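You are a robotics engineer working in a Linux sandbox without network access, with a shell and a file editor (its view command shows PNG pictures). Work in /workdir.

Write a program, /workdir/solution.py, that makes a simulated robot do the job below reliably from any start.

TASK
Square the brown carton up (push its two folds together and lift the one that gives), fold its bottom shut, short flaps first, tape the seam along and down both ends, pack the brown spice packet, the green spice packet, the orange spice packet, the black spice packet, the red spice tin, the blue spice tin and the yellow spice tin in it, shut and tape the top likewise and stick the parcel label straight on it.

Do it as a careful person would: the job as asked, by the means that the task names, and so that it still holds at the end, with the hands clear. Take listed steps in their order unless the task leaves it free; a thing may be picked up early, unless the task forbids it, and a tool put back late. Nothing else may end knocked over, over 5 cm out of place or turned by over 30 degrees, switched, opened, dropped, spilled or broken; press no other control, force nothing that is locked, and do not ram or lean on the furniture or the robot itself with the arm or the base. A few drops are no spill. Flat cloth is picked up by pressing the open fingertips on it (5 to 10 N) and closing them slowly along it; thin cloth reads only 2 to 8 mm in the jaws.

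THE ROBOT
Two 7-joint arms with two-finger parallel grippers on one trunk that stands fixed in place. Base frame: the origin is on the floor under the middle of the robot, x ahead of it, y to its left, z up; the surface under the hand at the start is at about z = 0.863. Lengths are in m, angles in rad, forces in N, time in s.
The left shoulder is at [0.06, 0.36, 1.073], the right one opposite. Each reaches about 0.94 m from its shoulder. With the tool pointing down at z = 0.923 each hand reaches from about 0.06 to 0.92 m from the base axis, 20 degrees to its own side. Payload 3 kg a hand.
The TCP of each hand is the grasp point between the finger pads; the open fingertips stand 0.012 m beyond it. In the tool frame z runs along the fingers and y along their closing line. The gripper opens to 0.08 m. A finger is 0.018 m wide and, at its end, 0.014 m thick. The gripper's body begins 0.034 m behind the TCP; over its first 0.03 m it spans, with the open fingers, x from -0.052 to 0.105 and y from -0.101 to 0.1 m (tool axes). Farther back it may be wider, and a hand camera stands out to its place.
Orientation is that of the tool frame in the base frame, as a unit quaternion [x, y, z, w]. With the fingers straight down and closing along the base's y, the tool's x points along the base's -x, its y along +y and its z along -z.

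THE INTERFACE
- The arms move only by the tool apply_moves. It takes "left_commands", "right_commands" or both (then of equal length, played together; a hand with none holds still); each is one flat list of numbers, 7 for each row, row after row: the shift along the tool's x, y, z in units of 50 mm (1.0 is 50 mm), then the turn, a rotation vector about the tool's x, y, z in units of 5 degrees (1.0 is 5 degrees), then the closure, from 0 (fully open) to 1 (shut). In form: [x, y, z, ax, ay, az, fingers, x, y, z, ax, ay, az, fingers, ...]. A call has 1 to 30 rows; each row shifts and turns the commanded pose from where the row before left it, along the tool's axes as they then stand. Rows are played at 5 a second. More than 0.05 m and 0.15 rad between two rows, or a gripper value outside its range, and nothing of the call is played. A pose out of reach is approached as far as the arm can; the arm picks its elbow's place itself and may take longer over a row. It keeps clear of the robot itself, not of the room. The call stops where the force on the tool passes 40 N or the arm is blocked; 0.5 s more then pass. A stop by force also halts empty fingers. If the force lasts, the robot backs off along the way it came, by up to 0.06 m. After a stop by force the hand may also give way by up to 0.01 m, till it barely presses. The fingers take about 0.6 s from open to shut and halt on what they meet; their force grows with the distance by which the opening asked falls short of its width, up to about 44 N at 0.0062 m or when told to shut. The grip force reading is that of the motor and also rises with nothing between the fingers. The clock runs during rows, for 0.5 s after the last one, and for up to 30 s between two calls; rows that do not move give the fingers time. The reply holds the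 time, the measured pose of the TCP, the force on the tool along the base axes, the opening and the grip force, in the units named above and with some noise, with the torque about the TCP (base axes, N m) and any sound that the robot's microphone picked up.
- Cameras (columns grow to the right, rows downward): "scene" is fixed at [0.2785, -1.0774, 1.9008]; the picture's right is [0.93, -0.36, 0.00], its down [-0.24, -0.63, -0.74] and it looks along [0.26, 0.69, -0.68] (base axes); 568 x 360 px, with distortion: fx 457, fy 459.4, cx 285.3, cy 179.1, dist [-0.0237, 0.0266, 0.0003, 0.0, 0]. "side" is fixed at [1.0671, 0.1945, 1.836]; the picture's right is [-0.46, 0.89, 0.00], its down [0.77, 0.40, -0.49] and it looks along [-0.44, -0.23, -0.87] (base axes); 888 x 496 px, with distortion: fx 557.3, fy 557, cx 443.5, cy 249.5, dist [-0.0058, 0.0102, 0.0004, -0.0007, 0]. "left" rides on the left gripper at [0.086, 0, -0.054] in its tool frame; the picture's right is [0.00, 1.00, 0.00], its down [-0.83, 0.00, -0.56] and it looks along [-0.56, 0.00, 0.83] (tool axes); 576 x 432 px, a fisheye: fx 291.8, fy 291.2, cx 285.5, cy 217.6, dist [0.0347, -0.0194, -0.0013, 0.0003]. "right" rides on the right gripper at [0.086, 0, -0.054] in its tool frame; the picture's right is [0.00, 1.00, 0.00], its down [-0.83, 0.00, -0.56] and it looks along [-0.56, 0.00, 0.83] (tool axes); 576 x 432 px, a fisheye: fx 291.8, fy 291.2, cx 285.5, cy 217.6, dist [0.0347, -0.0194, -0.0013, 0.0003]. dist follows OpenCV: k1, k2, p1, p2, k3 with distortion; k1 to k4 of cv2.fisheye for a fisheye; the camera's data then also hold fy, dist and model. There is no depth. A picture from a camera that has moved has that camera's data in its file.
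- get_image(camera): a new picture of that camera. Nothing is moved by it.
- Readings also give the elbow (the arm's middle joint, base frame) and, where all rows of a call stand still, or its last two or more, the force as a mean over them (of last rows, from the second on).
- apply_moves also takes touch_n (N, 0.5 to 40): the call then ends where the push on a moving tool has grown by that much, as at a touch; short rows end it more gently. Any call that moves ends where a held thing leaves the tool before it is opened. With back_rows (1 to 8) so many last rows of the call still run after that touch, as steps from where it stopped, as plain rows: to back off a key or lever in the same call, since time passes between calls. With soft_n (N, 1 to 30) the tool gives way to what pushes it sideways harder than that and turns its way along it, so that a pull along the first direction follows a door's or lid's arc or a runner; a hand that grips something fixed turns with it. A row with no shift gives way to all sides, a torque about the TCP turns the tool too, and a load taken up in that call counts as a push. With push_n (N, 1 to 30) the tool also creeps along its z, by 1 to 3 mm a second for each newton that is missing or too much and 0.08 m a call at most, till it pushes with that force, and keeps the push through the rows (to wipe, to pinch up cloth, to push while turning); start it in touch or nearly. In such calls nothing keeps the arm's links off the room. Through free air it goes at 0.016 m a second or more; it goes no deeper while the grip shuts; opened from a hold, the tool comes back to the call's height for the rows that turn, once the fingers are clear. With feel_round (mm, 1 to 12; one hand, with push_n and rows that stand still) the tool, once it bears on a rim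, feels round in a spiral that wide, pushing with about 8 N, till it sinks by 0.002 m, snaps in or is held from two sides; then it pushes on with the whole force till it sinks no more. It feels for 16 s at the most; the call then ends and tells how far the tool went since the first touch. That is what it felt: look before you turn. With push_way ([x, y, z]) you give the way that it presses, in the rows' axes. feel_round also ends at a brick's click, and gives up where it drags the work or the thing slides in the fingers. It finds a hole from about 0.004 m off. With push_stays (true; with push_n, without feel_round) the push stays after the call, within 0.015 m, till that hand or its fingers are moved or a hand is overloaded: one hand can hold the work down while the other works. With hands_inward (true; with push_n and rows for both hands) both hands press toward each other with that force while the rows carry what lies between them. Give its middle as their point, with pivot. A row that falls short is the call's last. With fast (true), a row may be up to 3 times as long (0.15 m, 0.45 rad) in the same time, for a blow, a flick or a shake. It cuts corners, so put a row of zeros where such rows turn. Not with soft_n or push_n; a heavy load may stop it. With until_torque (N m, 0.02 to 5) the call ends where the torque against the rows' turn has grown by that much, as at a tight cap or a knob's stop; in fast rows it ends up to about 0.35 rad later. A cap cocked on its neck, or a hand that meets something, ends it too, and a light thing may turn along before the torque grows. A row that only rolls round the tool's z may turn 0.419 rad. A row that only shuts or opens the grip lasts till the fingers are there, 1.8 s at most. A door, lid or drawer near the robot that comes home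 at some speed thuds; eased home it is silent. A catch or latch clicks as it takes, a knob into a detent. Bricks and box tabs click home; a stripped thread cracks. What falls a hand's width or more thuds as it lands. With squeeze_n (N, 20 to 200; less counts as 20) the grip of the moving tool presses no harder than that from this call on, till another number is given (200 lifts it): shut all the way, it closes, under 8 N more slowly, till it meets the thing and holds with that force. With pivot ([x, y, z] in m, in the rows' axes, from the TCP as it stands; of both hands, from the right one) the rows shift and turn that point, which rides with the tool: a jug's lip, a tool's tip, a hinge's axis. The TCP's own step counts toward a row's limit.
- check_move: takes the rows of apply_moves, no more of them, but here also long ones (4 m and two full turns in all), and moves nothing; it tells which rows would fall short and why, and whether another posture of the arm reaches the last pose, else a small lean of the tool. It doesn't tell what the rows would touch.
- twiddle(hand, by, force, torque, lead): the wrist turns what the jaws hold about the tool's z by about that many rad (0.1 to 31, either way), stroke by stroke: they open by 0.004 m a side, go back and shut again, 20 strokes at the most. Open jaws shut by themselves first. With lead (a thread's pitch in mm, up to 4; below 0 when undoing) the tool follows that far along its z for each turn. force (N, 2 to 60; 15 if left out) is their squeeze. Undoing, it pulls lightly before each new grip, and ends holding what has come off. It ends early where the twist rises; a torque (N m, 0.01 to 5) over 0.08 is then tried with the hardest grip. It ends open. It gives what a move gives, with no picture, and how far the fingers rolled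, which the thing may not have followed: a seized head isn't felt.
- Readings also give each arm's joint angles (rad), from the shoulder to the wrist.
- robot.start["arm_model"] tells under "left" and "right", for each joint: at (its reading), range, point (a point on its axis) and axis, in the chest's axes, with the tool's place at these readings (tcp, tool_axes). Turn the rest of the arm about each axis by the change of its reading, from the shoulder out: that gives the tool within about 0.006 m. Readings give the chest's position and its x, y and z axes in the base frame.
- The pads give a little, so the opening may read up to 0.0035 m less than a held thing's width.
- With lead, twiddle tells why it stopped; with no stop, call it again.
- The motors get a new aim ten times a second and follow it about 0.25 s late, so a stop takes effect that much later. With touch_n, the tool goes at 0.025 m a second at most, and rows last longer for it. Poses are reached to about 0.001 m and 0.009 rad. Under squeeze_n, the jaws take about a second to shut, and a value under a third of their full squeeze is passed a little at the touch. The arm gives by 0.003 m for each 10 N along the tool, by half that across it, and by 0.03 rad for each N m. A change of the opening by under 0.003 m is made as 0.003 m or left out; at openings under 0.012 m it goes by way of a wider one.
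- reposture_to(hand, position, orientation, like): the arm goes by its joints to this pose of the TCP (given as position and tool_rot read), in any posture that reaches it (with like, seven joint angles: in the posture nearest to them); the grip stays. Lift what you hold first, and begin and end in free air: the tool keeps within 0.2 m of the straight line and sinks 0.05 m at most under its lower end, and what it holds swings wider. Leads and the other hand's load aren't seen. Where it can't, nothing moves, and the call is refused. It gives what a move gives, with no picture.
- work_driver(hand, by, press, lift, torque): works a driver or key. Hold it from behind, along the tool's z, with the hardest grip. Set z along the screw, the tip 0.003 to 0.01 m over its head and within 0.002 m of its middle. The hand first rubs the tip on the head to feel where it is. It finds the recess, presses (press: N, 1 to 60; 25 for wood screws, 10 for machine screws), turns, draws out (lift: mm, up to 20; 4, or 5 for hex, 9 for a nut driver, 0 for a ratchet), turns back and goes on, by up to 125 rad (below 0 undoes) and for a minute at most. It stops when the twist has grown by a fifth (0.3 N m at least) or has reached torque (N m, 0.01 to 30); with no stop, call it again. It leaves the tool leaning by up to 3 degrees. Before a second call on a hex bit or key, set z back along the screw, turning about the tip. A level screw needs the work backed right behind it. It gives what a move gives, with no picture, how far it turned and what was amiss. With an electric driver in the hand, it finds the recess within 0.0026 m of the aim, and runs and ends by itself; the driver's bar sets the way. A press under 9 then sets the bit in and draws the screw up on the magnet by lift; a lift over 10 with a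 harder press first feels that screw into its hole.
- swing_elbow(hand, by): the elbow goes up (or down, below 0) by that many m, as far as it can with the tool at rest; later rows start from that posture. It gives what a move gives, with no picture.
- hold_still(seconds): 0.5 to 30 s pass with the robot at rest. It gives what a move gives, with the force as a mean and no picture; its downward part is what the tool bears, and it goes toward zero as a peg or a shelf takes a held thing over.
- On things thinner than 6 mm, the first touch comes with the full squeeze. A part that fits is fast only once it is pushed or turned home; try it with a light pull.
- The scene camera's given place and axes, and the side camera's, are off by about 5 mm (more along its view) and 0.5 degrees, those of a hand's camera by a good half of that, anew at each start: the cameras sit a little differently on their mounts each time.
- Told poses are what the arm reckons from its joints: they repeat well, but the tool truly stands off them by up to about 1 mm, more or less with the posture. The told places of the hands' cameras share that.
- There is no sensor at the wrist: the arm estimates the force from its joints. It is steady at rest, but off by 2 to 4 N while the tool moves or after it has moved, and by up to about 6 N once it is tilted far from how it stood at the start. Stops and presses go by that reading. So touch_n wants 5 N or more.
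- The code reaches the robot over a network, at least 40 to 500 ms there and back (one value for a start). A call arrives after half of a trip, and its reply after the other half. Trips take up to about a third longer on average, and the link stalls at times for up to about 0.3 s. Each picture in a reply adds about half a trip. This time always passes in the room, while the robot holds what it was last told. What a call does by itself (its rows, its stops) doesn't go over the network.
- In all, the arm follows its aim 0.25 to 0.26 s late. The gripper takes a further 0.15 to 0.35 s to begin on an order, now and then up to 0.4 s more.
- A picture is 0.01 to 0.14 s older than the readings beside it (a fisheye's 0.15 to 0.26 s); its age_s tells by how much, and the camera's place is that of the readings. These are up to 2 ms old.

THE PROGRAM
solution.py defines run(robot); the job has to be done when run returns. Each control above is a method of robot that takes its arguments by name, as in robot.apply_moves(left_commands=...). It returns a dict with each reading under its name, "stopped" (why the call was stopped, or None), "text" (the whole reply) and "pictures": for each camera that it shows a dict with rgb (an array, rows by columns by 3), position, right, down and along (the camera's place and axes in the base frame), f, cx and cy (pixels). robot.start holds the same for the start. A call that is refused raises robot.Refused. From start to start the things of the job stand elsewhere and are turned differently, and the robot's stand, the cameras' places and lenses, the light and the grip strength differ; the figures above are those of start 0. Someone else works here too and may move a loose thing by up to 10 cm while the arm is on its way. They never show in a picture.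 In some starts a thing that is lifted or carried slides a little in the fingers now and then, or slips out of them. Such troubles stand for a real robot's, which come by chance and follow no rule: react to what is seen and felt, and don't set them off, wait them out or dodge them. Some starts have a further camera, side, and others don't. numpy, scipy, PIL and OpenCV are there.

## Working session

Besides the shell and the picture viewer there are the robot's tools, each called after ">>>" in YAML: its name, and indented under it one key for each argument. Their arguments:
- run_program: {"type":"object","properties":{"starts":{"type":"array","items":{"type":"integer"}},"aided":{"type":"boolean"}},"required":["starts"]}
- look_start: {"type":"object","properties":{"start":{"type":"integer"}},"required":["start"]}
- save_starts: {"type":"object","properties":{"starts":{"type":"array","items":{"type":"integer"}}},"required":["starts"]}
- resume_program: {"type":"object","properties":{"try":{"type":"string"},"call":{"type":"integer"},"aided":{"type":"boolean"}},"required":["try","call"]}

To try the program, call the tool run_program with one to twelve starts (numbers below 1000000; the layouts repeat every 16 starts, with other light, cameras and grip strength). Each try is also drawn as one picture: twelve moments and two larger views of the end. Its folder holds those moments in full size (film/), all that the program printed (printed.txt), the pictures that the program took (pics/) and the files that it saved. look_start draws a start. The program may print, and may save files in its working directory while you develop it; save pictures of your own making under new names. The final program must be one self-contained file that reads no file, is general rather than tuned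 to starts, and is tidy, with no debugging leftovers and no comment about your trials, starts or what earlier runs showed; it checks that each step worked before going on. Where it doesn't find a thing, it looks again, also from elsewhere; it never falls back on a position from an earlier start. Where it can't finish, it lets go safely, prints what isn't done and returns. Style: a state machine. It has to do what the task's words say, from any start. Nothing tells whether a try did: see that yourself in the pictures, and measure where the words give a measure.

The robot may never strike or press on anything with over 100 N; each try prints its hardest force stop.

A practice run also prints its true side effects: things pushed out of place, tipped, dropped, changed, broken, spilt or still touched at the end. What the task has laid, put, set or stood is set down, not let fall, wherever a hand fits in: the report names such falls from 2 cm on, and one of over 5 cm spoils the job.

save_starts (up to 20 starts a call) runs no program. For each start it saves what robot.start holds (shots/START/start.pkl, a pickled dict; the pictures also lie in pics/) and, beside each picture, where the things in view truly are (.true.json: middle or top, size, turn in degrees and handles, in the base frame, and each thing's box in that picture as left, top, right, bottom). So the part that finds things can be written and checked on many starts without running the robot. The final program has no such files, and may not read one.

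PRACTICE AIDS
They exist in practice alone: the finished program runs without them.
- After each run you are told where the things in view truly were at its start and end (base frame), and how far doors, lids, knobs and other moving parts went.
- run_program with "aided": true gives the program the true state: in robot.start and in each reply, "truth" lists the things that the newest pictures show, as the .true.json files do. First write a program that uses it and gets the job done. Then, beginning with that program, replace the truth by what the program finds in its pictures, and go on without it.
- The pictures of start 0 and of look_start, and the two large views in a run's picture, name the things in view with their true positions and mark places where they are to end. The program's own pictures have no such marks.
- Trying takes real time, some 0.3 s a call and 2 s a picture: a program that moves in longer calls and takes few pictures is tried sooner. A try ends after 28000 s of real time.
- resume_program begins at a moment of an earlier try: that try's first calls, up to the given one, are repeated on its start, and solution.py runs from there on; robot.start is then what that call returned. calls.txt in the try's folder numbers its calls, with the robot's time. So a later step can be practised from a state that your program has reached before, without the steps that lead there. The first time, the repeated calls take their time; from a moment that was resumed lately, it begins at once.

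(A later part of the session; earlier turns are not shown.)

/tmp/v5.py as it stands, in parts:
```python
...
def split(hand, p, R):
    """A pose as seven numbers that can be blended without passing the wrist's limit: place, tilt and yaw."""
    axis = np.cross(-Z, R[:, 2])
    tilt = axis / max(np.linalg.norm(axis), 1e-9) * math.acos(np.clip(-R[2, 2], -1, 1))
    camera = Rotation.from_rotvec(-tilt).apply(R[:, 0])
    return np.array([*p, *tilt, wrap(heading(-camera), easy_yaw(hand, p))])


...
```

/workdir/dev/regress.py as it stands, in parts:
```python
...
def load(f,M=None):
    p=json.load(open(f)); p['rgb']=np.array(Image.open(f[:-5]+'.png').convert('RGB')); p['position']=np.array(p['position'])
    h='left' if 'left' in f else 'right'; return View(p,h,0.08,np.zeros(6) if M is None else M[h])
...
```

```bash
cd /workdir && sed -n 330,560p dev/d_job.py; cat dev/gunplan.py; cat dev/fv.py; cat /tmp/st.txt /tmp/probe.txt
```

```text
        if grasp and room.parking(name, grasp, path):
            grasp = self.pick(name, False)
            pose, p, R = room.parking(name, grasp, path) or (room.at[name], *grasp[:2])
            self.set_down(p, R, grasp[2])
            room.at[name] = pose
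            if not room.rise(name):
                return
        elif "open" in room.at and (aside := room.making_way(name)) is not None:
            self.carry(aside)
        else:
            self.drag("left", name, room.dragging(name))
        self.find_again("left", [name])

    def drag(self, hand, name, plan):
        """Draws a thing under the fingertips to where it can be grasped."""
        if plan is None:
            raise Trouble(f"there is no room to shift: {name}")
        arms, (p, R, shift) = self.arms, plan
        arms.travel(**{hand: [(*above(hand, p - 0.1 * R[:, 2], R, 0.3), 0.0), (p - 0.08 * R[:, 2],), (p - 0.02 * R[:, 2] + 0.008 * Z,)]})
        arms.trim(hand)
        if arms.move(**{hand: [(p + 0.008 * Z,), (p - 0.012 * Z,)]}, speed=0.015, touch_n=5):
            p = arms.aim[hand][0]
            arms.move(**{hand: [(), (), (p + shift,)]}, speed=0.045, push_n=7 if name in ITEMS else 12, push_way=(R.T @ -Z).tolist())
        arms.move(**{hand: [(arms.aim[hand][0] + 0.02 * Z - 0.04 * R[:, 2],)]})
        arms.move(**{hand: [above(hand, *arms.aim[hand], 0.3)]})

    # ------------------------------------------------------------ from the flat carton to the standing one

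    def clear(self):
        """Shifts one item that is in the way of the work, or that could not be packed from where it lies."""
        room = self.room
        if self.attempt:
            self.find_again("left", ITEMS)
        self.path = room.slide_path()
        if self.path is None:
            raise Trouble("there is no room to square the carton")
        for name in ITEMS:
            alone = {**dict.fromkeys(ITEMS), "flat": None, "open": PACK_AT}
            in_the_way = room.leeway(rim(name, room.at[name]), self.path) < (0.008 if len(self.path) > 1 else 0)
            if room.astray() or in_the_way or not room.grasp(name, room.at[name], True, **alone):
                self.park(name, self.path)
                return "clear"
        return "slide" if len(self.path) > 1 else "square"

    def find_flat(self):
        self.room.at["flat"] = self.find_carton({0: SHAPES["flat"]}, self.room.at["flat"])[0]
        return self.room.at["flat"]

    def slide(self):
        """Draws the flat carton along its path under two fingertips. Small circles on the way let it turn with them."""
        arms, start = self.arms, self.room.at["flat"]
        if math.dist(self.find_flat()[:2], start[:2]) > 0.008:
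            return "clear"
        yaw = wrap(self.path[:, 2].mean() + 90, 70, 180) - self.path[:, 2].mean()
        poses = np.vstack([self.path[0], *(np.linspace(a, b, 2 + int(max(abs(b - a) / [0.007, 0.007, 1])))[1:]
                                           for a, b in zip(self.path, self.path[1:]))])
        circles = [min(0.007, 0.002 * i, 0.002 * (len(poses) - 1 - i)) * turn(Z, 72 * i) @ X for i in range(len(poses))]
        steps = [(placed((0, 0, 0.0255), pose) + circle, down(pose[2] + yaw)) for pose, circle in zip(poses, circles)]
        arms.travel(right=[(steps[0][0] + 0.15 * Z, steps[0][1], 0.08), (steps[0][0] + 0.02 * Z,)])
        if not arms.move(right=[(steps[0][0] - 0.012 * Z,)], touch_n=6):
            raise Trouble("the hand did not meet the flat carton")
        level = (arms.aim["right"][0][2] - steps[0][0][2]) * Z
        arms.move(right=[()] * 3 + [(p + level, R) for p, R in steps[1:]] + [()] * 2, speed=0.1, push_n=10)
        arms.move(right=[(arms.aim["right"][0] + 0.15 * Z,)])
        self.room.at["flat"] = self.path[-1]
        self.find_flat()
        return "clear"

    def square(self):
        """Pushes the two folds together and lifts the one that gives, then bends the creases so that it stays open."""
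        arms, flat = self.arms, self.find_flat()
        if not self.room.ready(flat):
            return "clear"
        e = turn(Z, flat[2]) @ X
        middle, across = placed((-0.0045, 0, 0), flat), np.cross(Z, e)

        def folds(angle, bite, up=0.0):
            """The hands at the folds for that angle of the walls. Late on, the left fold is lifted to leave its hand room."""
            lift, lean, early = (np.interp(angle, (2, 47, 62, 80, 100, 128), values) for values in
                                 ((0, 0.003, 0.018, 0.05, 0.082, 0.118), (0, 0, 12, 21, 33, 52), (1, 1, 0.5, 0, 0, 0)))
            rock = math.degrees(math.asin(lift / 0.2395))
            left = (0.0375 - 0.2395 * cosd(rock) - 0.012 * cosd(lean) + bite) * e
            left[2] = max(lift + 0.0035 - 0.012 * sind(lean), 0.0135 + min(lift, 0.0015) + 0.009 * sind(lean))
            right = (0.0495 + 0.171 * cosd(angle - rock) - 0.0054 * early - bite) * e
            right[2] = 0.0015 + 0.171 * sind(angle - rock) + 0.008 * early
            return {"left": (middle + left + up * Z, turn(across, -lean) @ tool(-Z, -e), 0.05),
                    "right": (middle + right + up * Z, turn(across, -6 * early) @ tool(-Z, e), 0.05)}

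        arms.travel(**{h: [folds(2, -0.012, up)[h] for up in (0.18, 0.05)] for h in HANDS})
        arms.trim(*HANDS)
        if arms.sweep(folds, [(2, -0.012, 0.05), (2, -0.012, 0)], touch_n=10):
            raise Trouble("a hand met something beside the carton")
        arms.sweep(folds, [(2, -0.012)] + [(2, 0.007)] * 4, speed=0.02)
        squeeze = (arms.force("right") - arms.force("left")) @ e / 2
        if squeeze < 4:
            raise Trouble("the hands are not at the folds")
        bite = 0.007 + (min(25 + 3 * self.attempt, 31) - squeeze) / 2000
        arms.sweep(folds, [(2, 0.007), (2, bite), (2, bite), (5, bite)], speed=0.008)
        arms.sweep(folds, [(5, bite), (9, bite), (14, 0.85 * bite), (21, 0.6 * bite), (28, 0.35 * bite), (47, 0.001)], speed=0.025)
        arms.sweep(folds, [(47, 0.001), (62, 0), (80, 0), (100, 0), (128, 0)], speed=0.04)
        arms.wait(5)
        arms.sweep(folds, [(128, 0), (100, 0), (84, 0)], speed=0.04)
        (left, _), (right, _) = arms.aim["left"], arms.aim["right"]
        arms.move(right=[(right + 0.03 * e + 0.02 * Z,), (right + 0.03 * e + 0.1 * Z,)],
                  left=[(left - 0.015 * e,), (left - 0.05 * e + 0.02 * Z,)], speed=0.05)
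        arms.move(left=[(left - 0.06 * e + 0.22 * Z,)])
        if self.find_tube([*(middle - 0.082 * e)[:2], flat[2]]) < 30:
            raise Trouble("the carton did not open")
        del self.room.at["flat"]
        self.done.add("square the carton up")
        return "stand"

    def find_tube(self, near):
        """Measures the lying carton anew, and returns the angle of its narrow walls."""
        self.tube, angle = self.find_carton({angle: lying_tube(angle) for angle in (2, *range(35, 100, 7))}, np.array(near))
        return angle

    def stand(self):
        """Takes the lying carton by its two short bottom flaps and stands it on its top."""
        arms, angle = self.arms, self.find_tube(self.tube)
        e = turn(Z, self.tube[2]) @ X
        bottom, middle = np.cross(e, Z), placed((0, 0, 0.089), self.tube)
        R = tool(-bottom - Z, Z)

        def flap(k, angle, back=0.0, up=0.0):
            return middle - k * 0.1215 * e + 0.12 * (e * cosd(angle) + Z * sind(angle)) + (up - 0.0855) * Z + (0.1255 + back) * bottom, R

        def carrying(t, gap):
            Q = turn(Z, t * wrap(STAND_AT[2] - 180 - self.tube[2])) @ turn(e, -90 * t)
            centre = middle + t * (np.array([*STAND_AT[:2], 0]) - middle)
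            centre[2] = TABLE + 0.1355 * sind(90 * t) + 0.089 * cosd(90 * t) + gap
            return {h: (centre + Q @ (flap(k, 90)[0] - middle), Q @ R) for h, k in SIDE.items()}

        arms.travel(**{h: [(flap(k, angle, 0.02, 0.24)[0] - k * 0.05 * e, tool(-Z, -bottom), 0.08),
                           flap(k, angle, 0.04, 0.1), flap(k, angle, 0.035, 0.02)] for h, k in SIDE.items()})
        arms.trim(*HANDS)
        self.both(lambda k: [flap(k, angle), (None, None, 0.02), (*flap(k, 90), 0.008)], speed=0.05)
        arms.shut(*HANDS)
        if min(arms.opening(h) for h in HANDS) < 0.0015:
            raise Trouble("a flap is not in the fingers")
        arms.loaded, self.put_back = HANDS, arms.lower
        arms.sweep(carrying, [(0, 0), (0, 0.045), (0.7, 0.045), (1, 0.025)], speed=0.08, spin=0.4)
        arms.sweep(carrying, [(1, 0.025), (1, 0.002)], speed=0.03)
        arms.loaded = ()
        self.both(lambda k: [(None, None, 0.06)] * 3)
        arms.move(**{h: [(arms.aim[h][0] + [0, 0, 0.045],), (arms.aim[h][0] + [-0.04, 0.03 * k, 0.08], tool(-Z, X))]
                     for h, k in SIDE.items()})
        self.box = Box(STAND_AT, CREASE["bottom"])
        self.find_box(0)
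        return "place"

    def place(self):
        """Brings the open carton to where the next work is done."""
        packing = self.side == "top" and len(self.packed) < len(ITEMS)
        if self.attempt or self.packed:
            self.find_box(0)
        self.carry(PACK_AT if packing else SHUT_AT)
        return "pack" if packing else "fold"

    def carry(self, goal):
        """Carries the open carton there by its short flaps."""
        arms, box = self.arms, self.box
        p, R = box.pinch(1, 0.035)
        arms.travel(left=[(p + 0.04 * box.d, R, 0.07), (p,)], right=[(*box.pinch(-1, 0.035), 0.07), ()])
        arms.trim(*HANDS)
        if self.both(lambda k: [box.pinch(k, -0.015)], touch_n=8):
            raise Trouble("a finger came down on a flap")
        arms.shut(*HANDS)
        ways = [Box(pose, box.height) for pose in np.linspace(box.pose, goal, 8)]
        self.both(lambda k: [way.pinch(k, -0.007) for way in ways] + [ways[-1].pinch(k, -0.0155)], speed=0.08, spin=0.5)
        self.both(lambda k: [(None, None, 0.06)] * 3 + [(*ways[-1].pinch(k, 0.035), 0.08)])
        self.box = ways[-1]
        self.find_box(0)
        if not self.box.stands_at(goal, 1):
            raise Trouble("the carton did not stay where it was put")

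    # ------------------------------------------------------------ shutting and taping

    def fold(self):
        """Folds the short flaps in, then holds them down with one hand while the first long flap goes over them."""
        arms = self.arms
        if self.attempt:
            self.find_box(0, 20, 35, 50)
        box = self.box

        def short(inside, up):
            return {h: box.short_flap(k, inside, up) for h, k in SIDE.items()}

        def between(up):
            return box.at(0, 0.045, up + 0.012), tool(-Z, box.s)

        def pushing(hand, angle):
            """The fingertips begin on the flap's edge, so that they press the carton down rather than over."""
            r, lap = np.interp(angle, [0, 35, 60, 90], [0.082, 0.082, 0.07, 0.052]), np.interp(angle, [35, 60], [0.009, 0])
            off = 0.002 + 0.018 * max(0, sind(angle - 60))
            return box.long_flap(SIDE[hand], r * sind(angle) - off * cosd(angle) + lap * cosd(30),
                                 r * cosd(angle) + off * sind(angle) + lap * sind(30))

        def swing(hand):
            arms.move(**{hand: [pushing(hand, 1)]}, speed=0.03)
            arms.sweep(lambda angle: {hand: pushing(hand, angle)}, [1, 35, 60, 93], speed=0.04)

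        arms.travel(**{h: [step] for h, step in short(-0.02, 0.1).items()})
        arms.trim(*HANDS)
        arms.sweep(short, [(-0.02, 0.1), (-0.02, 0.05), (0.024, 0.05), (0.024, -0.014)], speed=0.06)
        arms.wait(4)
        arms.sweep(short, [(0.024, -0.014), (0.024, 0.04), (0.01, 0.11)], speed=0.08)
        arms.move(**{h: [(arms.aim[h][0] + 0.07 * k * box.s,)] for h, k in SIDE.items()})
        arms.move(left=[between(0.11), between(0.05)], right=[box.long_flap(-1, -0.03, 0.12), box.long_flap(-1, 0.006, 0.1)])
        arms.move(left=[between(-0.012)], speed=0.05)
        swing("right")
        arms.move(left=[between(0.1), box.long_flap(1, 0.006, 0.115), box.long_flap(1, 0.006, 0.1)])
        swing("left")
        arms.wait(2)
        self.both(lambda k: [box.long_flap(k, inside, up) for inside, up in ((0.04, 0.035), (-0.02, 0.07), (-0.05, 0.12))], speed=0.08)
        if self.find_box(0, 20, 35, 50) < 30:
            raise Trouble("the flaps did not stay folded")
        self.done.add(f"fold the {self.side} shut")
        return "tape"

    def tape(self):
        """Tapes the seam with the gun, puts the gun back and looks whether the tape is whole."""
        if self.attempt:
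            self.find_box(50, 90)
        self.bring_gun(self.room.gun_stand(self.gun_home), self.room.can_take_gun)
        if not self.box.stands_at(SHUT_AT):
            self.push_back()
        if not (self.attempt and self.taped()):
            self.hold_flaps()
            self.take_gun()
            self.lay_tape()
"gunplan.py: random gun poses -> can the planners bring it home?"
exec(open('/workdir/dev/lib.py').read())
import pickle,time
L=pickle.load(open('/workdir/v/layouts2.pkl','rb'))
def setup(k):
    room=Room(); at,room.corner=L[k]; room.at={n:np.array(at[n]) for n in FIXED}; room.at['open']=np.array(SHUT_AT); room.form={n:n for n in SHAPES}; return room
def bring(room,goal,fits,o):
    for _ in range(10):
        pose,form=room.at['gun'],room.form['gun']
        wanted=goal if form=='gun' else room.righting_place()
        there=math.dist(pose[:2],wanted[:2])<0.025 and abs(wrap(pose[2]-wanted[2]))<12
        if form in HUB_SIDE and room.gun_tipping(pose): room.form['gun']='gun'; o.append('tip')
        elif form=='gun upside down' and there: room.form['gun']='gun'; room.at['gun']=gun_in_the_open(0); o.append('over')
        elif form=='gun' and there and fits(pose): return True
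        elif steps:=room.gun_slide(wanted):
            Q=steps[-1][1]@steps[0][1].T; p=Q@(np.array([*pose[:2],0])-steps[0][0]*[1,1,0])+steps[-1][0]; room.at['gun']=np.array([*p[:2],pose[2]+heading(Q@X)]); o.append('slide%d'%len(steps))
        else:
            plan=room.gun_dragging()
            if plan is None: o.append('NONE'); return False
            room.at['gun']=pose+plan[2]; o.append('drag%.2f'%np.linalg.norm(plan[2]))
    return False
if sys.argv[1]=='0':
  for k in range(16):
    room=setup(k); home=room.at['gun']; o=[]; print(k,bring(room,room.gun_stand(home),room.can_take_gun,o),bring(room,home,lambda p:True,o),*o)
else:
  g=np.random.default_rng(1); n=0; bad=0
  while n<int(sys.argv[1]):
    k=g.integers(16); room=setup(k); home=room.at['gun']; goal=room.gun_stand(home); yaw=g.uniform(0,360); c=np.array([g.uniform(0.3,0.9),g.uniform(-0.55,0.12)])
    pose=np.array([*(c-0.11*(turn(Z,yaw)@X)[:2]),yaw]); room.form['gun']=f=g.choice(['gun','gun','gun upside down','gun on its roll','gun on its roller'])
    if room.clearance(room.gun_rim(pose),gun=None)<0.003 or room.on_table(room.gun_rim(pose)).min()<-0.05: continue
    n+=1; room.at['gun']=pose; o=[]; t=time.time(); ok=bring(room,goal,room.can_take_gun,o); bad+=not ok
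    if not ok or len(o)>6: print(k,f[4:],c.round(2),round(yaw),ok,*o,room.at['gun'].round(2),'%.0fs'%(time.time()-t))
  print('bad',bad)
"""views from a final run's pics (no mounts)"""
exec(open('/workdir/dev/ov.py').read())
import json
def fviews(run,names,opening=0.08):
    d=run_dir(run); out=[]
    for n in names:
        f=sorted(glob.glob('%s/pics/%s*.png'%(d,n)))[0]; p=json.load(open(f[:-4]+'.json')); p['rgb']=np.array(Image.open(f).convert('RGB'))
        p['position']=np.array(p['position']); out.append(View(p,'left' if 'left' in f else 'right',opening,np.zeros(6)))
    return out
def crops(views,p,half=40,scale=4):
    ims=[]
    for v in views:
        u=pix(v,np.array(p))[0].astype(int); im=cv2.copyMakeBorder(v.picture['rgb'],300,300,300,300,0)[max(u[1]+300-half,0):u[1]+300+half,max(u[0]+300-half,0):u[0]+300+half]
        ims.append(cv2.resize(im,(2*half*scale,)*2,interpolation=cv2.INTER_CUBIC) if im.size else np.zeros((2*half*scale,)*2+(3,),np.uint8))
    return ims
def restored(robot):
    job=Job(robot); room=job.room
    room.corner=(0.23974587339504005, 0.4126183662781506, 2.0)
    room.at={k:np.array(v) for k,v in {'gun': [0.6803, -0.4719, -3.3628], 'leaflet': [0.8696, -0.0976, -3.7899], 'feeder': [0.6739, -0.6144, 0.8197]}.items()}; room.form={k:k for k in room.at}
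    job.mounts={k:np.array(v) for k,v in {'left': [0.00603, 0.00213, -0.00187, 0.00101, -0.0014, 0.00259], 'right': [-0.00252, 0.00019, -0.00833, -0.00032, -0.002, -0.00175]}.items()}
    job.gun_home=room.at["gun"]
    return job
def run(robot):
    job=restored(robot); arms=job.arms; job.side="top"; job.box=box=Box((0.539,0.02,176),0.103); job.room.at["open"]=box.pose
    job.packed=set(ITEMS); job.done=set(TASK[:11]); job.lifted={"gun"}; job.state="tape"; job.attempt=1
    arms.told_opening["right"]=0; arms.loaded=("right",); job.put_back=job.return_gun
    if MORE:
        p,R=arms.aim["right"]
        arms.move(right=[(p+0.004*Z,)],speed=0.02)
        with contextlib.suppress(Slipped): arms.move(right=[(None,None,0.026)]*3+[(p+MORE*Z,)],speed=0.03)
        arms.shut("right"); arms.loaded=("right",)
    move=arms.move
    def logged(*a,**k):
        try: return move(*a,**k)
        finally:
            if logged.on: robot.get_image(camera="scene"); print(arms.pose("right")[0],arms.opening("right"),arms.force("right"),arms.last["stopped"])
    logged.on=True; arms.move=logged
    print("slid",job.gun_has_slid())
    job.let_go(); logged.on=False
    job.run()
```

```bash
cd /workdir && sed -n 800,970p dev/d_job.py; ls runs | tail -20; ls runs/121_start110/pics | tail -30; cat runs/121_start110/printed.txt | tail -20
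```

```text
            self.park(name)
            return "pack"
        if not in_place:
            return "place"
        self.pick(name, True)
        self.track_box()
        box, (p, R) = self.box, arms.aim["left"]
        gate = box.at(0, 0.22, p[2] - TABLE - box.height), box.inside(lane, 0, 0)[1]
        low_way = [(p, R), (p + max((gate[0] - p) @ box.s, 0) * box.s, R), gate]
        arms.travel(left=[*(low_way if room.is_free(name, low_way) else [above("left", p, R, 0.25)]), above("left", *gate, 0.25)])
        for lane in (lane, -lane):
            along = -0.016 if lane > 0 and not self.slots[lane] else 0
            arms.travel(left=[self.box.inside(lane, along, 0.25)])
            height = self.reach_in(lane, along)
            arms.check_grip("left", 0.03)
            if height < 0.085:
                return self.stow(name, lane, along, height, height < 0.056)
            arms.move(left=[self.box.inside(lane, along, 0.25)])
        raise Trouble(f"there is no room in the carton for the {name} item")

    def track_box(self):
        """Measures the open carton anew with the right hand's camera, which watches it during the packing."""
        pose, score = refine([self.view("right")], standing(CREASE["top"], 0), self.box.pose, 0.025)
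        if score < 1.5 * SEEN:
            raise Trouble("the carton is not where it was")
        self.box, self.room.at["open"] = Box(pose, CREASE["top"]), pose

    def fallen_in(self, name, lane):
        """The pose of an item that has gone from the table and shows in the carton."""
        box = self.box
        if not self.find(self.look(LOOKOUTS[0]) + self.look(LOOKOUTS[1]), [name], 1.5 * SEEN):
            return None
        views = [view for along in (0.07, -0.07) for view in self.look({"left": (box.at(along, 0.045, 0.23), box.pose[2] + 90, 0)})]
        for view in views:
            view.learn("not card", placed(lattice(-0.06, 0.06, -0.08, 0.08, 0.008, 0.008, 0.01), box.pose)[None])
        along, across = (AREA - box.at(0, 0, 0)) @ box.d, (AREA - box.at(0, 0, 0)) @ box.s
        inside = (abs(along) < 0.1) & (abs(across) < 0.07)
        empty = [end * along < inner - 0.025 for end, inner in SLOTS[lane] if (end, inner) not in self.slots[lane]]
        empty = np.all([inside, abs(along) < 0.04, lane * across > -0.01, *empty], axis=0)
        ways = [(form, [(colour, corners + layer * Z)], inside) for form, [(colour, corners)] in forms(name).items()
                for layer in (0.006, 0.045) if form not in RAISED]
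        pose, score, _ = likeliest(views, name, [(name, [("not card", SHAPES[name][0][1] + 0.006 * Z)], empty), *ways])
        return pose if score > 1.3 * SEEN else None

    def reach_in(self, lane, along):
        """Lowers the left hand into the carton, and returns the height that it gets down to."""
        self.arms.raise_elbow("left")
        self.arms.trim("left")
        self.arms.move(left=[self.box.inside(lane, along, 0.17)])
        self.arms.move(left=[self.box.inside(lane, along, 0.041)], touch_n=8)
        return self.arms.aim["left"][0][2] - TABLE

    def regrip(self, lane, along):
        """Takes up a loose item in the carton, ready to set it down. Returns the hand's height, and whether that is at the floor."""
        arms = self.arms
        arms.travel(left=[(*self.box.inside(lane, along, 0.25), 0.08)])
        if (height := self.reach_in(lane, along)) > 0.045:
            arms.move(left=[self.box.inside(lane, along, height + 0.004)], speed=0.03)
        arms.shut("left", newtons=20)
        arms.move(left=[self.box.inside(lane, along, height + up) for up in (0.04, 0.04, 0.007)], speed=0.04)
        return height + 0.007, height < 0.045 and 0.03 < arms.opening("left") < 0.055

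    def stow(self, name, lane, along, height, on_floor, retries=2):
        """Sets the item down. One that is to go to an end must lie on the short flap there, or it catches on its edge."""
        arms, box = self.arms, self.box
        end, inner = self.slots[lane][0] if on_floor and self.slots[lane] else (0, 0)
        p, R = box.inside(lane, {1: 0.028, 0: along, -1: -0.022}[end], height)
        arms.move(left=[(p, R)], speed=0.04, spin=0.3)
        arms.loaded = ()
        self.packed.add(name)
        self.done.add(f"pack the {name} item")
        self.room.at.pop(name, None)
        arms.move(left=[(None, None, min(arms.opening("left") + 0.011, 0.08))] * 4 + [(p - 0.03 * R[:, 2],)], speed=0.05)
        pushed = end and self.push(lane, end, inner)
        arms.move(left=[(*box.inside(lane, 0, height + 0.04), 0.04), box.inside(lane, 0, 0.25)], speed=0.1)
        if end:
            self.track_box()
            if pushed and end * (self.box.at(0, 0, 0) - box.at(0, 0, 0)) @ box.d < 0.016:
                self.slots[lane].pop(0)
            elif retries:
                return self.stow(name, lane, 0.01 * end, *self.regrip(lane, 0.01 * end), retries - 1)
        return "pack"

    def push(self, lane, end, inner):
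        """Pushes an item to an end with the back of a finger, bit by bit in case the finger rides up on it."""
        arms, box, behind = self.arms, self.box, {1: -0.016, -1: 0.028}[end]
        arms.move(left=[(None, None, 0.0)] * 2 + [box.inside(lane, behind, 0.07)], speed=0.06, spin=0.4)
        if arms.move(left=[box.inside(lane, behind, 0.043)], touch_n=8):
            return False
        free = arms.force("left")[2]
        for reach in np.arange(inner - 0.014, end * behind + 0.008, -0.008)[::-1]:
            along = min(reach, 0.016)
            arms.move(left=[(*box.inside(lane, end * along, 0.041), 2 * (reach - along))] * 2, speed=0.04, spin=0.4)
            if arms.force("left")[2] - free > 6:
                return False
        return True

    # ------------------------------------------------------------ the label

    def label(self):
        """Peels the label off by its overhanging end, and lays it lengthwise on the top, far end first."""
        arms, room = self.arms, self.room
        if self.attempt:
            self.find_box(90)
            self.find_again("right", ["feeder"])
        p, R = camera_pose(placed((-0.18, 0, 0.33), room.at["feeder"]), room.at["feeder"][2], 32)
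        arms.travel(left=[camera_pose(*BESIDE["left"])], right=[(reachable("right", p, R), R, 0.08)])
        box, feeder = self.box, self.confirm("right", "feeder", 0.02)
        way = turn(Z, feeder[2]) @ X

        def peeling(ahead, up, pitch, opening):
            return *pinching(placed((ahead - 0.044, 0, 0.075 + up), feeder), way, pitch), opening

        arms.travel(right=[peeling(-0.02, 0.2, 55, 0.04), peeling(-0.02, 0.04, 55, 0.04)])
        arms.trim("right")
        arms.move(right=[peeling(-0.02, 0, 52, 0.04), peeling(0, 0, 49, 0.04), (), ()], speed=0.04, spin=0.3)
        arms.move(right=[peeling(0, 0, 49, 0.02)] * 3 + [peeling(0.002, 0.01, 49, 0.02), peeling(0.006, 0.02, 49, 0.02)], speed=0.03)
        arms.shut("right")
        with contextlib.suppress(Slipped):  # The label is too thin for the jaws to tell.
            arms.move(right=[peeling(0.006, 0.12, 49, 0)], speed=0.04)
        arms.move(right=[peeling(0, 0.2, 49, 0)], speed=0.04)
        view = self.view("right")
        if np.nanmean(view.sample(view.likeness("dark"), placed(lattice(0, 0.05, -0.03, 0.03, 0.075, 0.075, 0.01), feeder)[None])) < 0.5:
            raise Trouble("the label has stayed on its feeder")
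        far, way = box.at(-0.052, -0.04, 0.002), -box.d

        def laying(back, up, pitch):
            return {"right": pinching(far - back * way + up * Z, way, pitch)}

        arms.travel(right=[laying(0.059, 0.15, 45)["right"]], speed=0.15)
        arms.trim("right")
        arms.sweep(laying, [(0.059, 0.15, 45), (0.059, 0.083, 45), (0.078, 0.06, 45), (0.087, 0.042, 45),
                            (0.0915, 0.028, 48), (0.092, 0.024, 50)], speed=0.03)
        arms.move(right=[(None, None, 0.014)] * 4)
        arms.sweep(laying, [(0.092, 0.024, 50), (0.12, 0.03, 50), (0.13, 0.08, 60)], speed=0.03)
        self.find_label()
        return "smooth"

    def find_label(self):
        self.find_box(90)
        pose, score = refine(self.views, SHAPES["label"], np.array([*self.box.at(0.005, -0.04, 0)[:2], self.box.pose[2]]), 0.02)
        if score < 2 * SEEN:
            raise Trouble("the label is not on the carton")
        return pose

    def smooth(self):
        """Presses the label down from end to end, and sees that it lies straight."""
        arms, box = self.arms, self.box
        arms.travel(right=[(box.at(-0.04, -0.04, 0.1), tool(-Z, box.d), 0.03)])
        for along in (-0.04, -0.01, 0.02, 0.05):
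            arms.move(right=[(arms.aim["right"][0] + 0.012 * Z,), (box.at(along, -0.04, 0.028),)])
            if not arms.move(right=[(box.at(along, -0.04, 0.002),)], speed=0.012, touch_n=9):
                raise Trouble("the hand did not meet the carton")
        arms.move(right=[(arms.aim["right"][0] + 0.15 * Z,)])
        if abs(self.find_label()[2] - self.box.pose[2]) < 8:
            self.done.add("stick the label on straight")
        return "tidy"

    def tidy(self):
        """Slides the tape gun back to its own place, if it had to be shifted."""
        self.bring_gun(self.gun_home)
        self.done.add("see that the tape gun is in its place")
        return "done"


def run(robot):
    Job(robot).run()
115_start97
115_start98
115_start99
116_start102
116_start103
116_start104
116_start105
116_start106
116_start107
116_start108
116_start109
116_start110
116_start111
116_start112
116_start95
117_start110
118_start110
119_start110
120_start110
121_start110
705_right.json
705_right.png
707_right.json
707_right.png
709_right.json
709_right.png
711_right.json
711_right.png
713_right.json
713_right.png
715_left.json
715_left.png
716_right.json
716_right.png
722_left.json
722_left.png
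723_right.json
723_right.png
726_right.json
726_right.png
728_right.json
728_right.png
730_right.json
730_right.png
732_right.json
732_right.png
734_left.json
734_left.png
735_right.json
735_right.png
[ 0.4976 -0.3196  0.9484] 0.026 [-0.7 -0.4 -5. ] None
[ 0.5001 -0.3208  0.9481] 0.026 [-1.5 -0.6 -3.6] None
[ 0.5001 -0.3202  0.8893] 0.026 [ 0.7 -0.9 -3.1] None
[ 0.5026 -0.3202  1.1867] 0.04 [-0.8 -0.4 -1.1] None
[ 0.5025 -0.3203  1.1868] 0.04 [ 0.1  0.  -0.2] None
[ 0.4936 -0.3205  1.2264] 0.0552 [ 0.5 -0.7 -1.2] None
[ 0.4938 -0.3204  1.2261] 0.0552 [ 1.1 -1.6 -0.5] None
[ 0.4937 -0.3204  1.2261] 0.0552 [ 1.1 -1.6 -0.5] None
tape: the held thing has slipped out
tape: there is no room to shift: gun
tape: there is no room to shift: gun
tape: there is no room to shift: gun
tape: there is no room to shift: gun
tape: there is no room to shift: gun
tape: there is no room to shift: gun
tape: there is no room to shift: gun
tape: there is no room to shift: gun
tape: there is no room to shift: gun
tape: there is no room to shift: gun
Not done: tape the top; stick the label on straight; see that the tape gun is in its place.
```

```bash
cd /workdir && cat dev/ed.py; python3 - <<'E'
import glob,json
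for f in sorted(glob.glob('runs/121_start110/pics/*.json'))[-200:]:
    n=int(f.split('/')[-1][:3])
    if 540<n<600 and 'scene' not in f:
        p=json.load(open(f)); print(f.split('/')[-1],[round(x,2) for x in p['position']])
E
```

```text
def sub(path,old,new):
    s=open(path).read(); assert s.count(old)==1,(s.count(old),old); open(path,'w').write(s.replace(old,new))
def between(path,a,b,new):
    s=open(path).read(); assert s.count(a)==1,(s.count(a),a); i=s.index(a); j=s.index(b,i) if b else len(s); open(path,'w').write(s[:i]+new+s[j:])
J='/workdir/dev/d_job.py'; C='/workdir/dev/c_room.py'; A='/workdir/dev/a_motion.py'; B='/workdir/dev/b_sight.py'; ZD='/workdir/dev/z_dev.py'
549_left.json [0.53, 0.31, 1.33]
550_right.json [0.53, -0.31, 1.33]
552_right.json [0.4, -0.28, 1.33]
554_right.json [0.58, -0.4, 1.29]
557_right.json [0.55, -0.42, 1.29]
559_right.json [0.5, -0.58, 1.27]
561_left.json [0.4, 0.24, 1.33]
562_right.json [0.4, -0.28, 1.33]
570_left.json [0.53, 0.31, 1.33]
571_right.json [0.53, -0.31, 1.33]
573_right.json [0.4, -0.28, 1.33]
575_right.json [0.58, -0.4, 1.29]
577_right.json [0.55, -0.42, 1.29]
579_right.json [0.5, -0.58, 1.27]
581_left.json [0.4, 0.24, 1.33]
582_right.json [0.4, -0.28, 1.33]
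589_left.json [0.53, 0.31, 1.33]
590_right.json [0.53, -0.31, 1.33]
592_right.json [0.4, -0.28, 1.33]
594_right.json [0.58, -0.4, 1.29]
596_right.json [0.55, -0.42, 1.29]
598_right.json [0.5, -0.58, 1.27]
```

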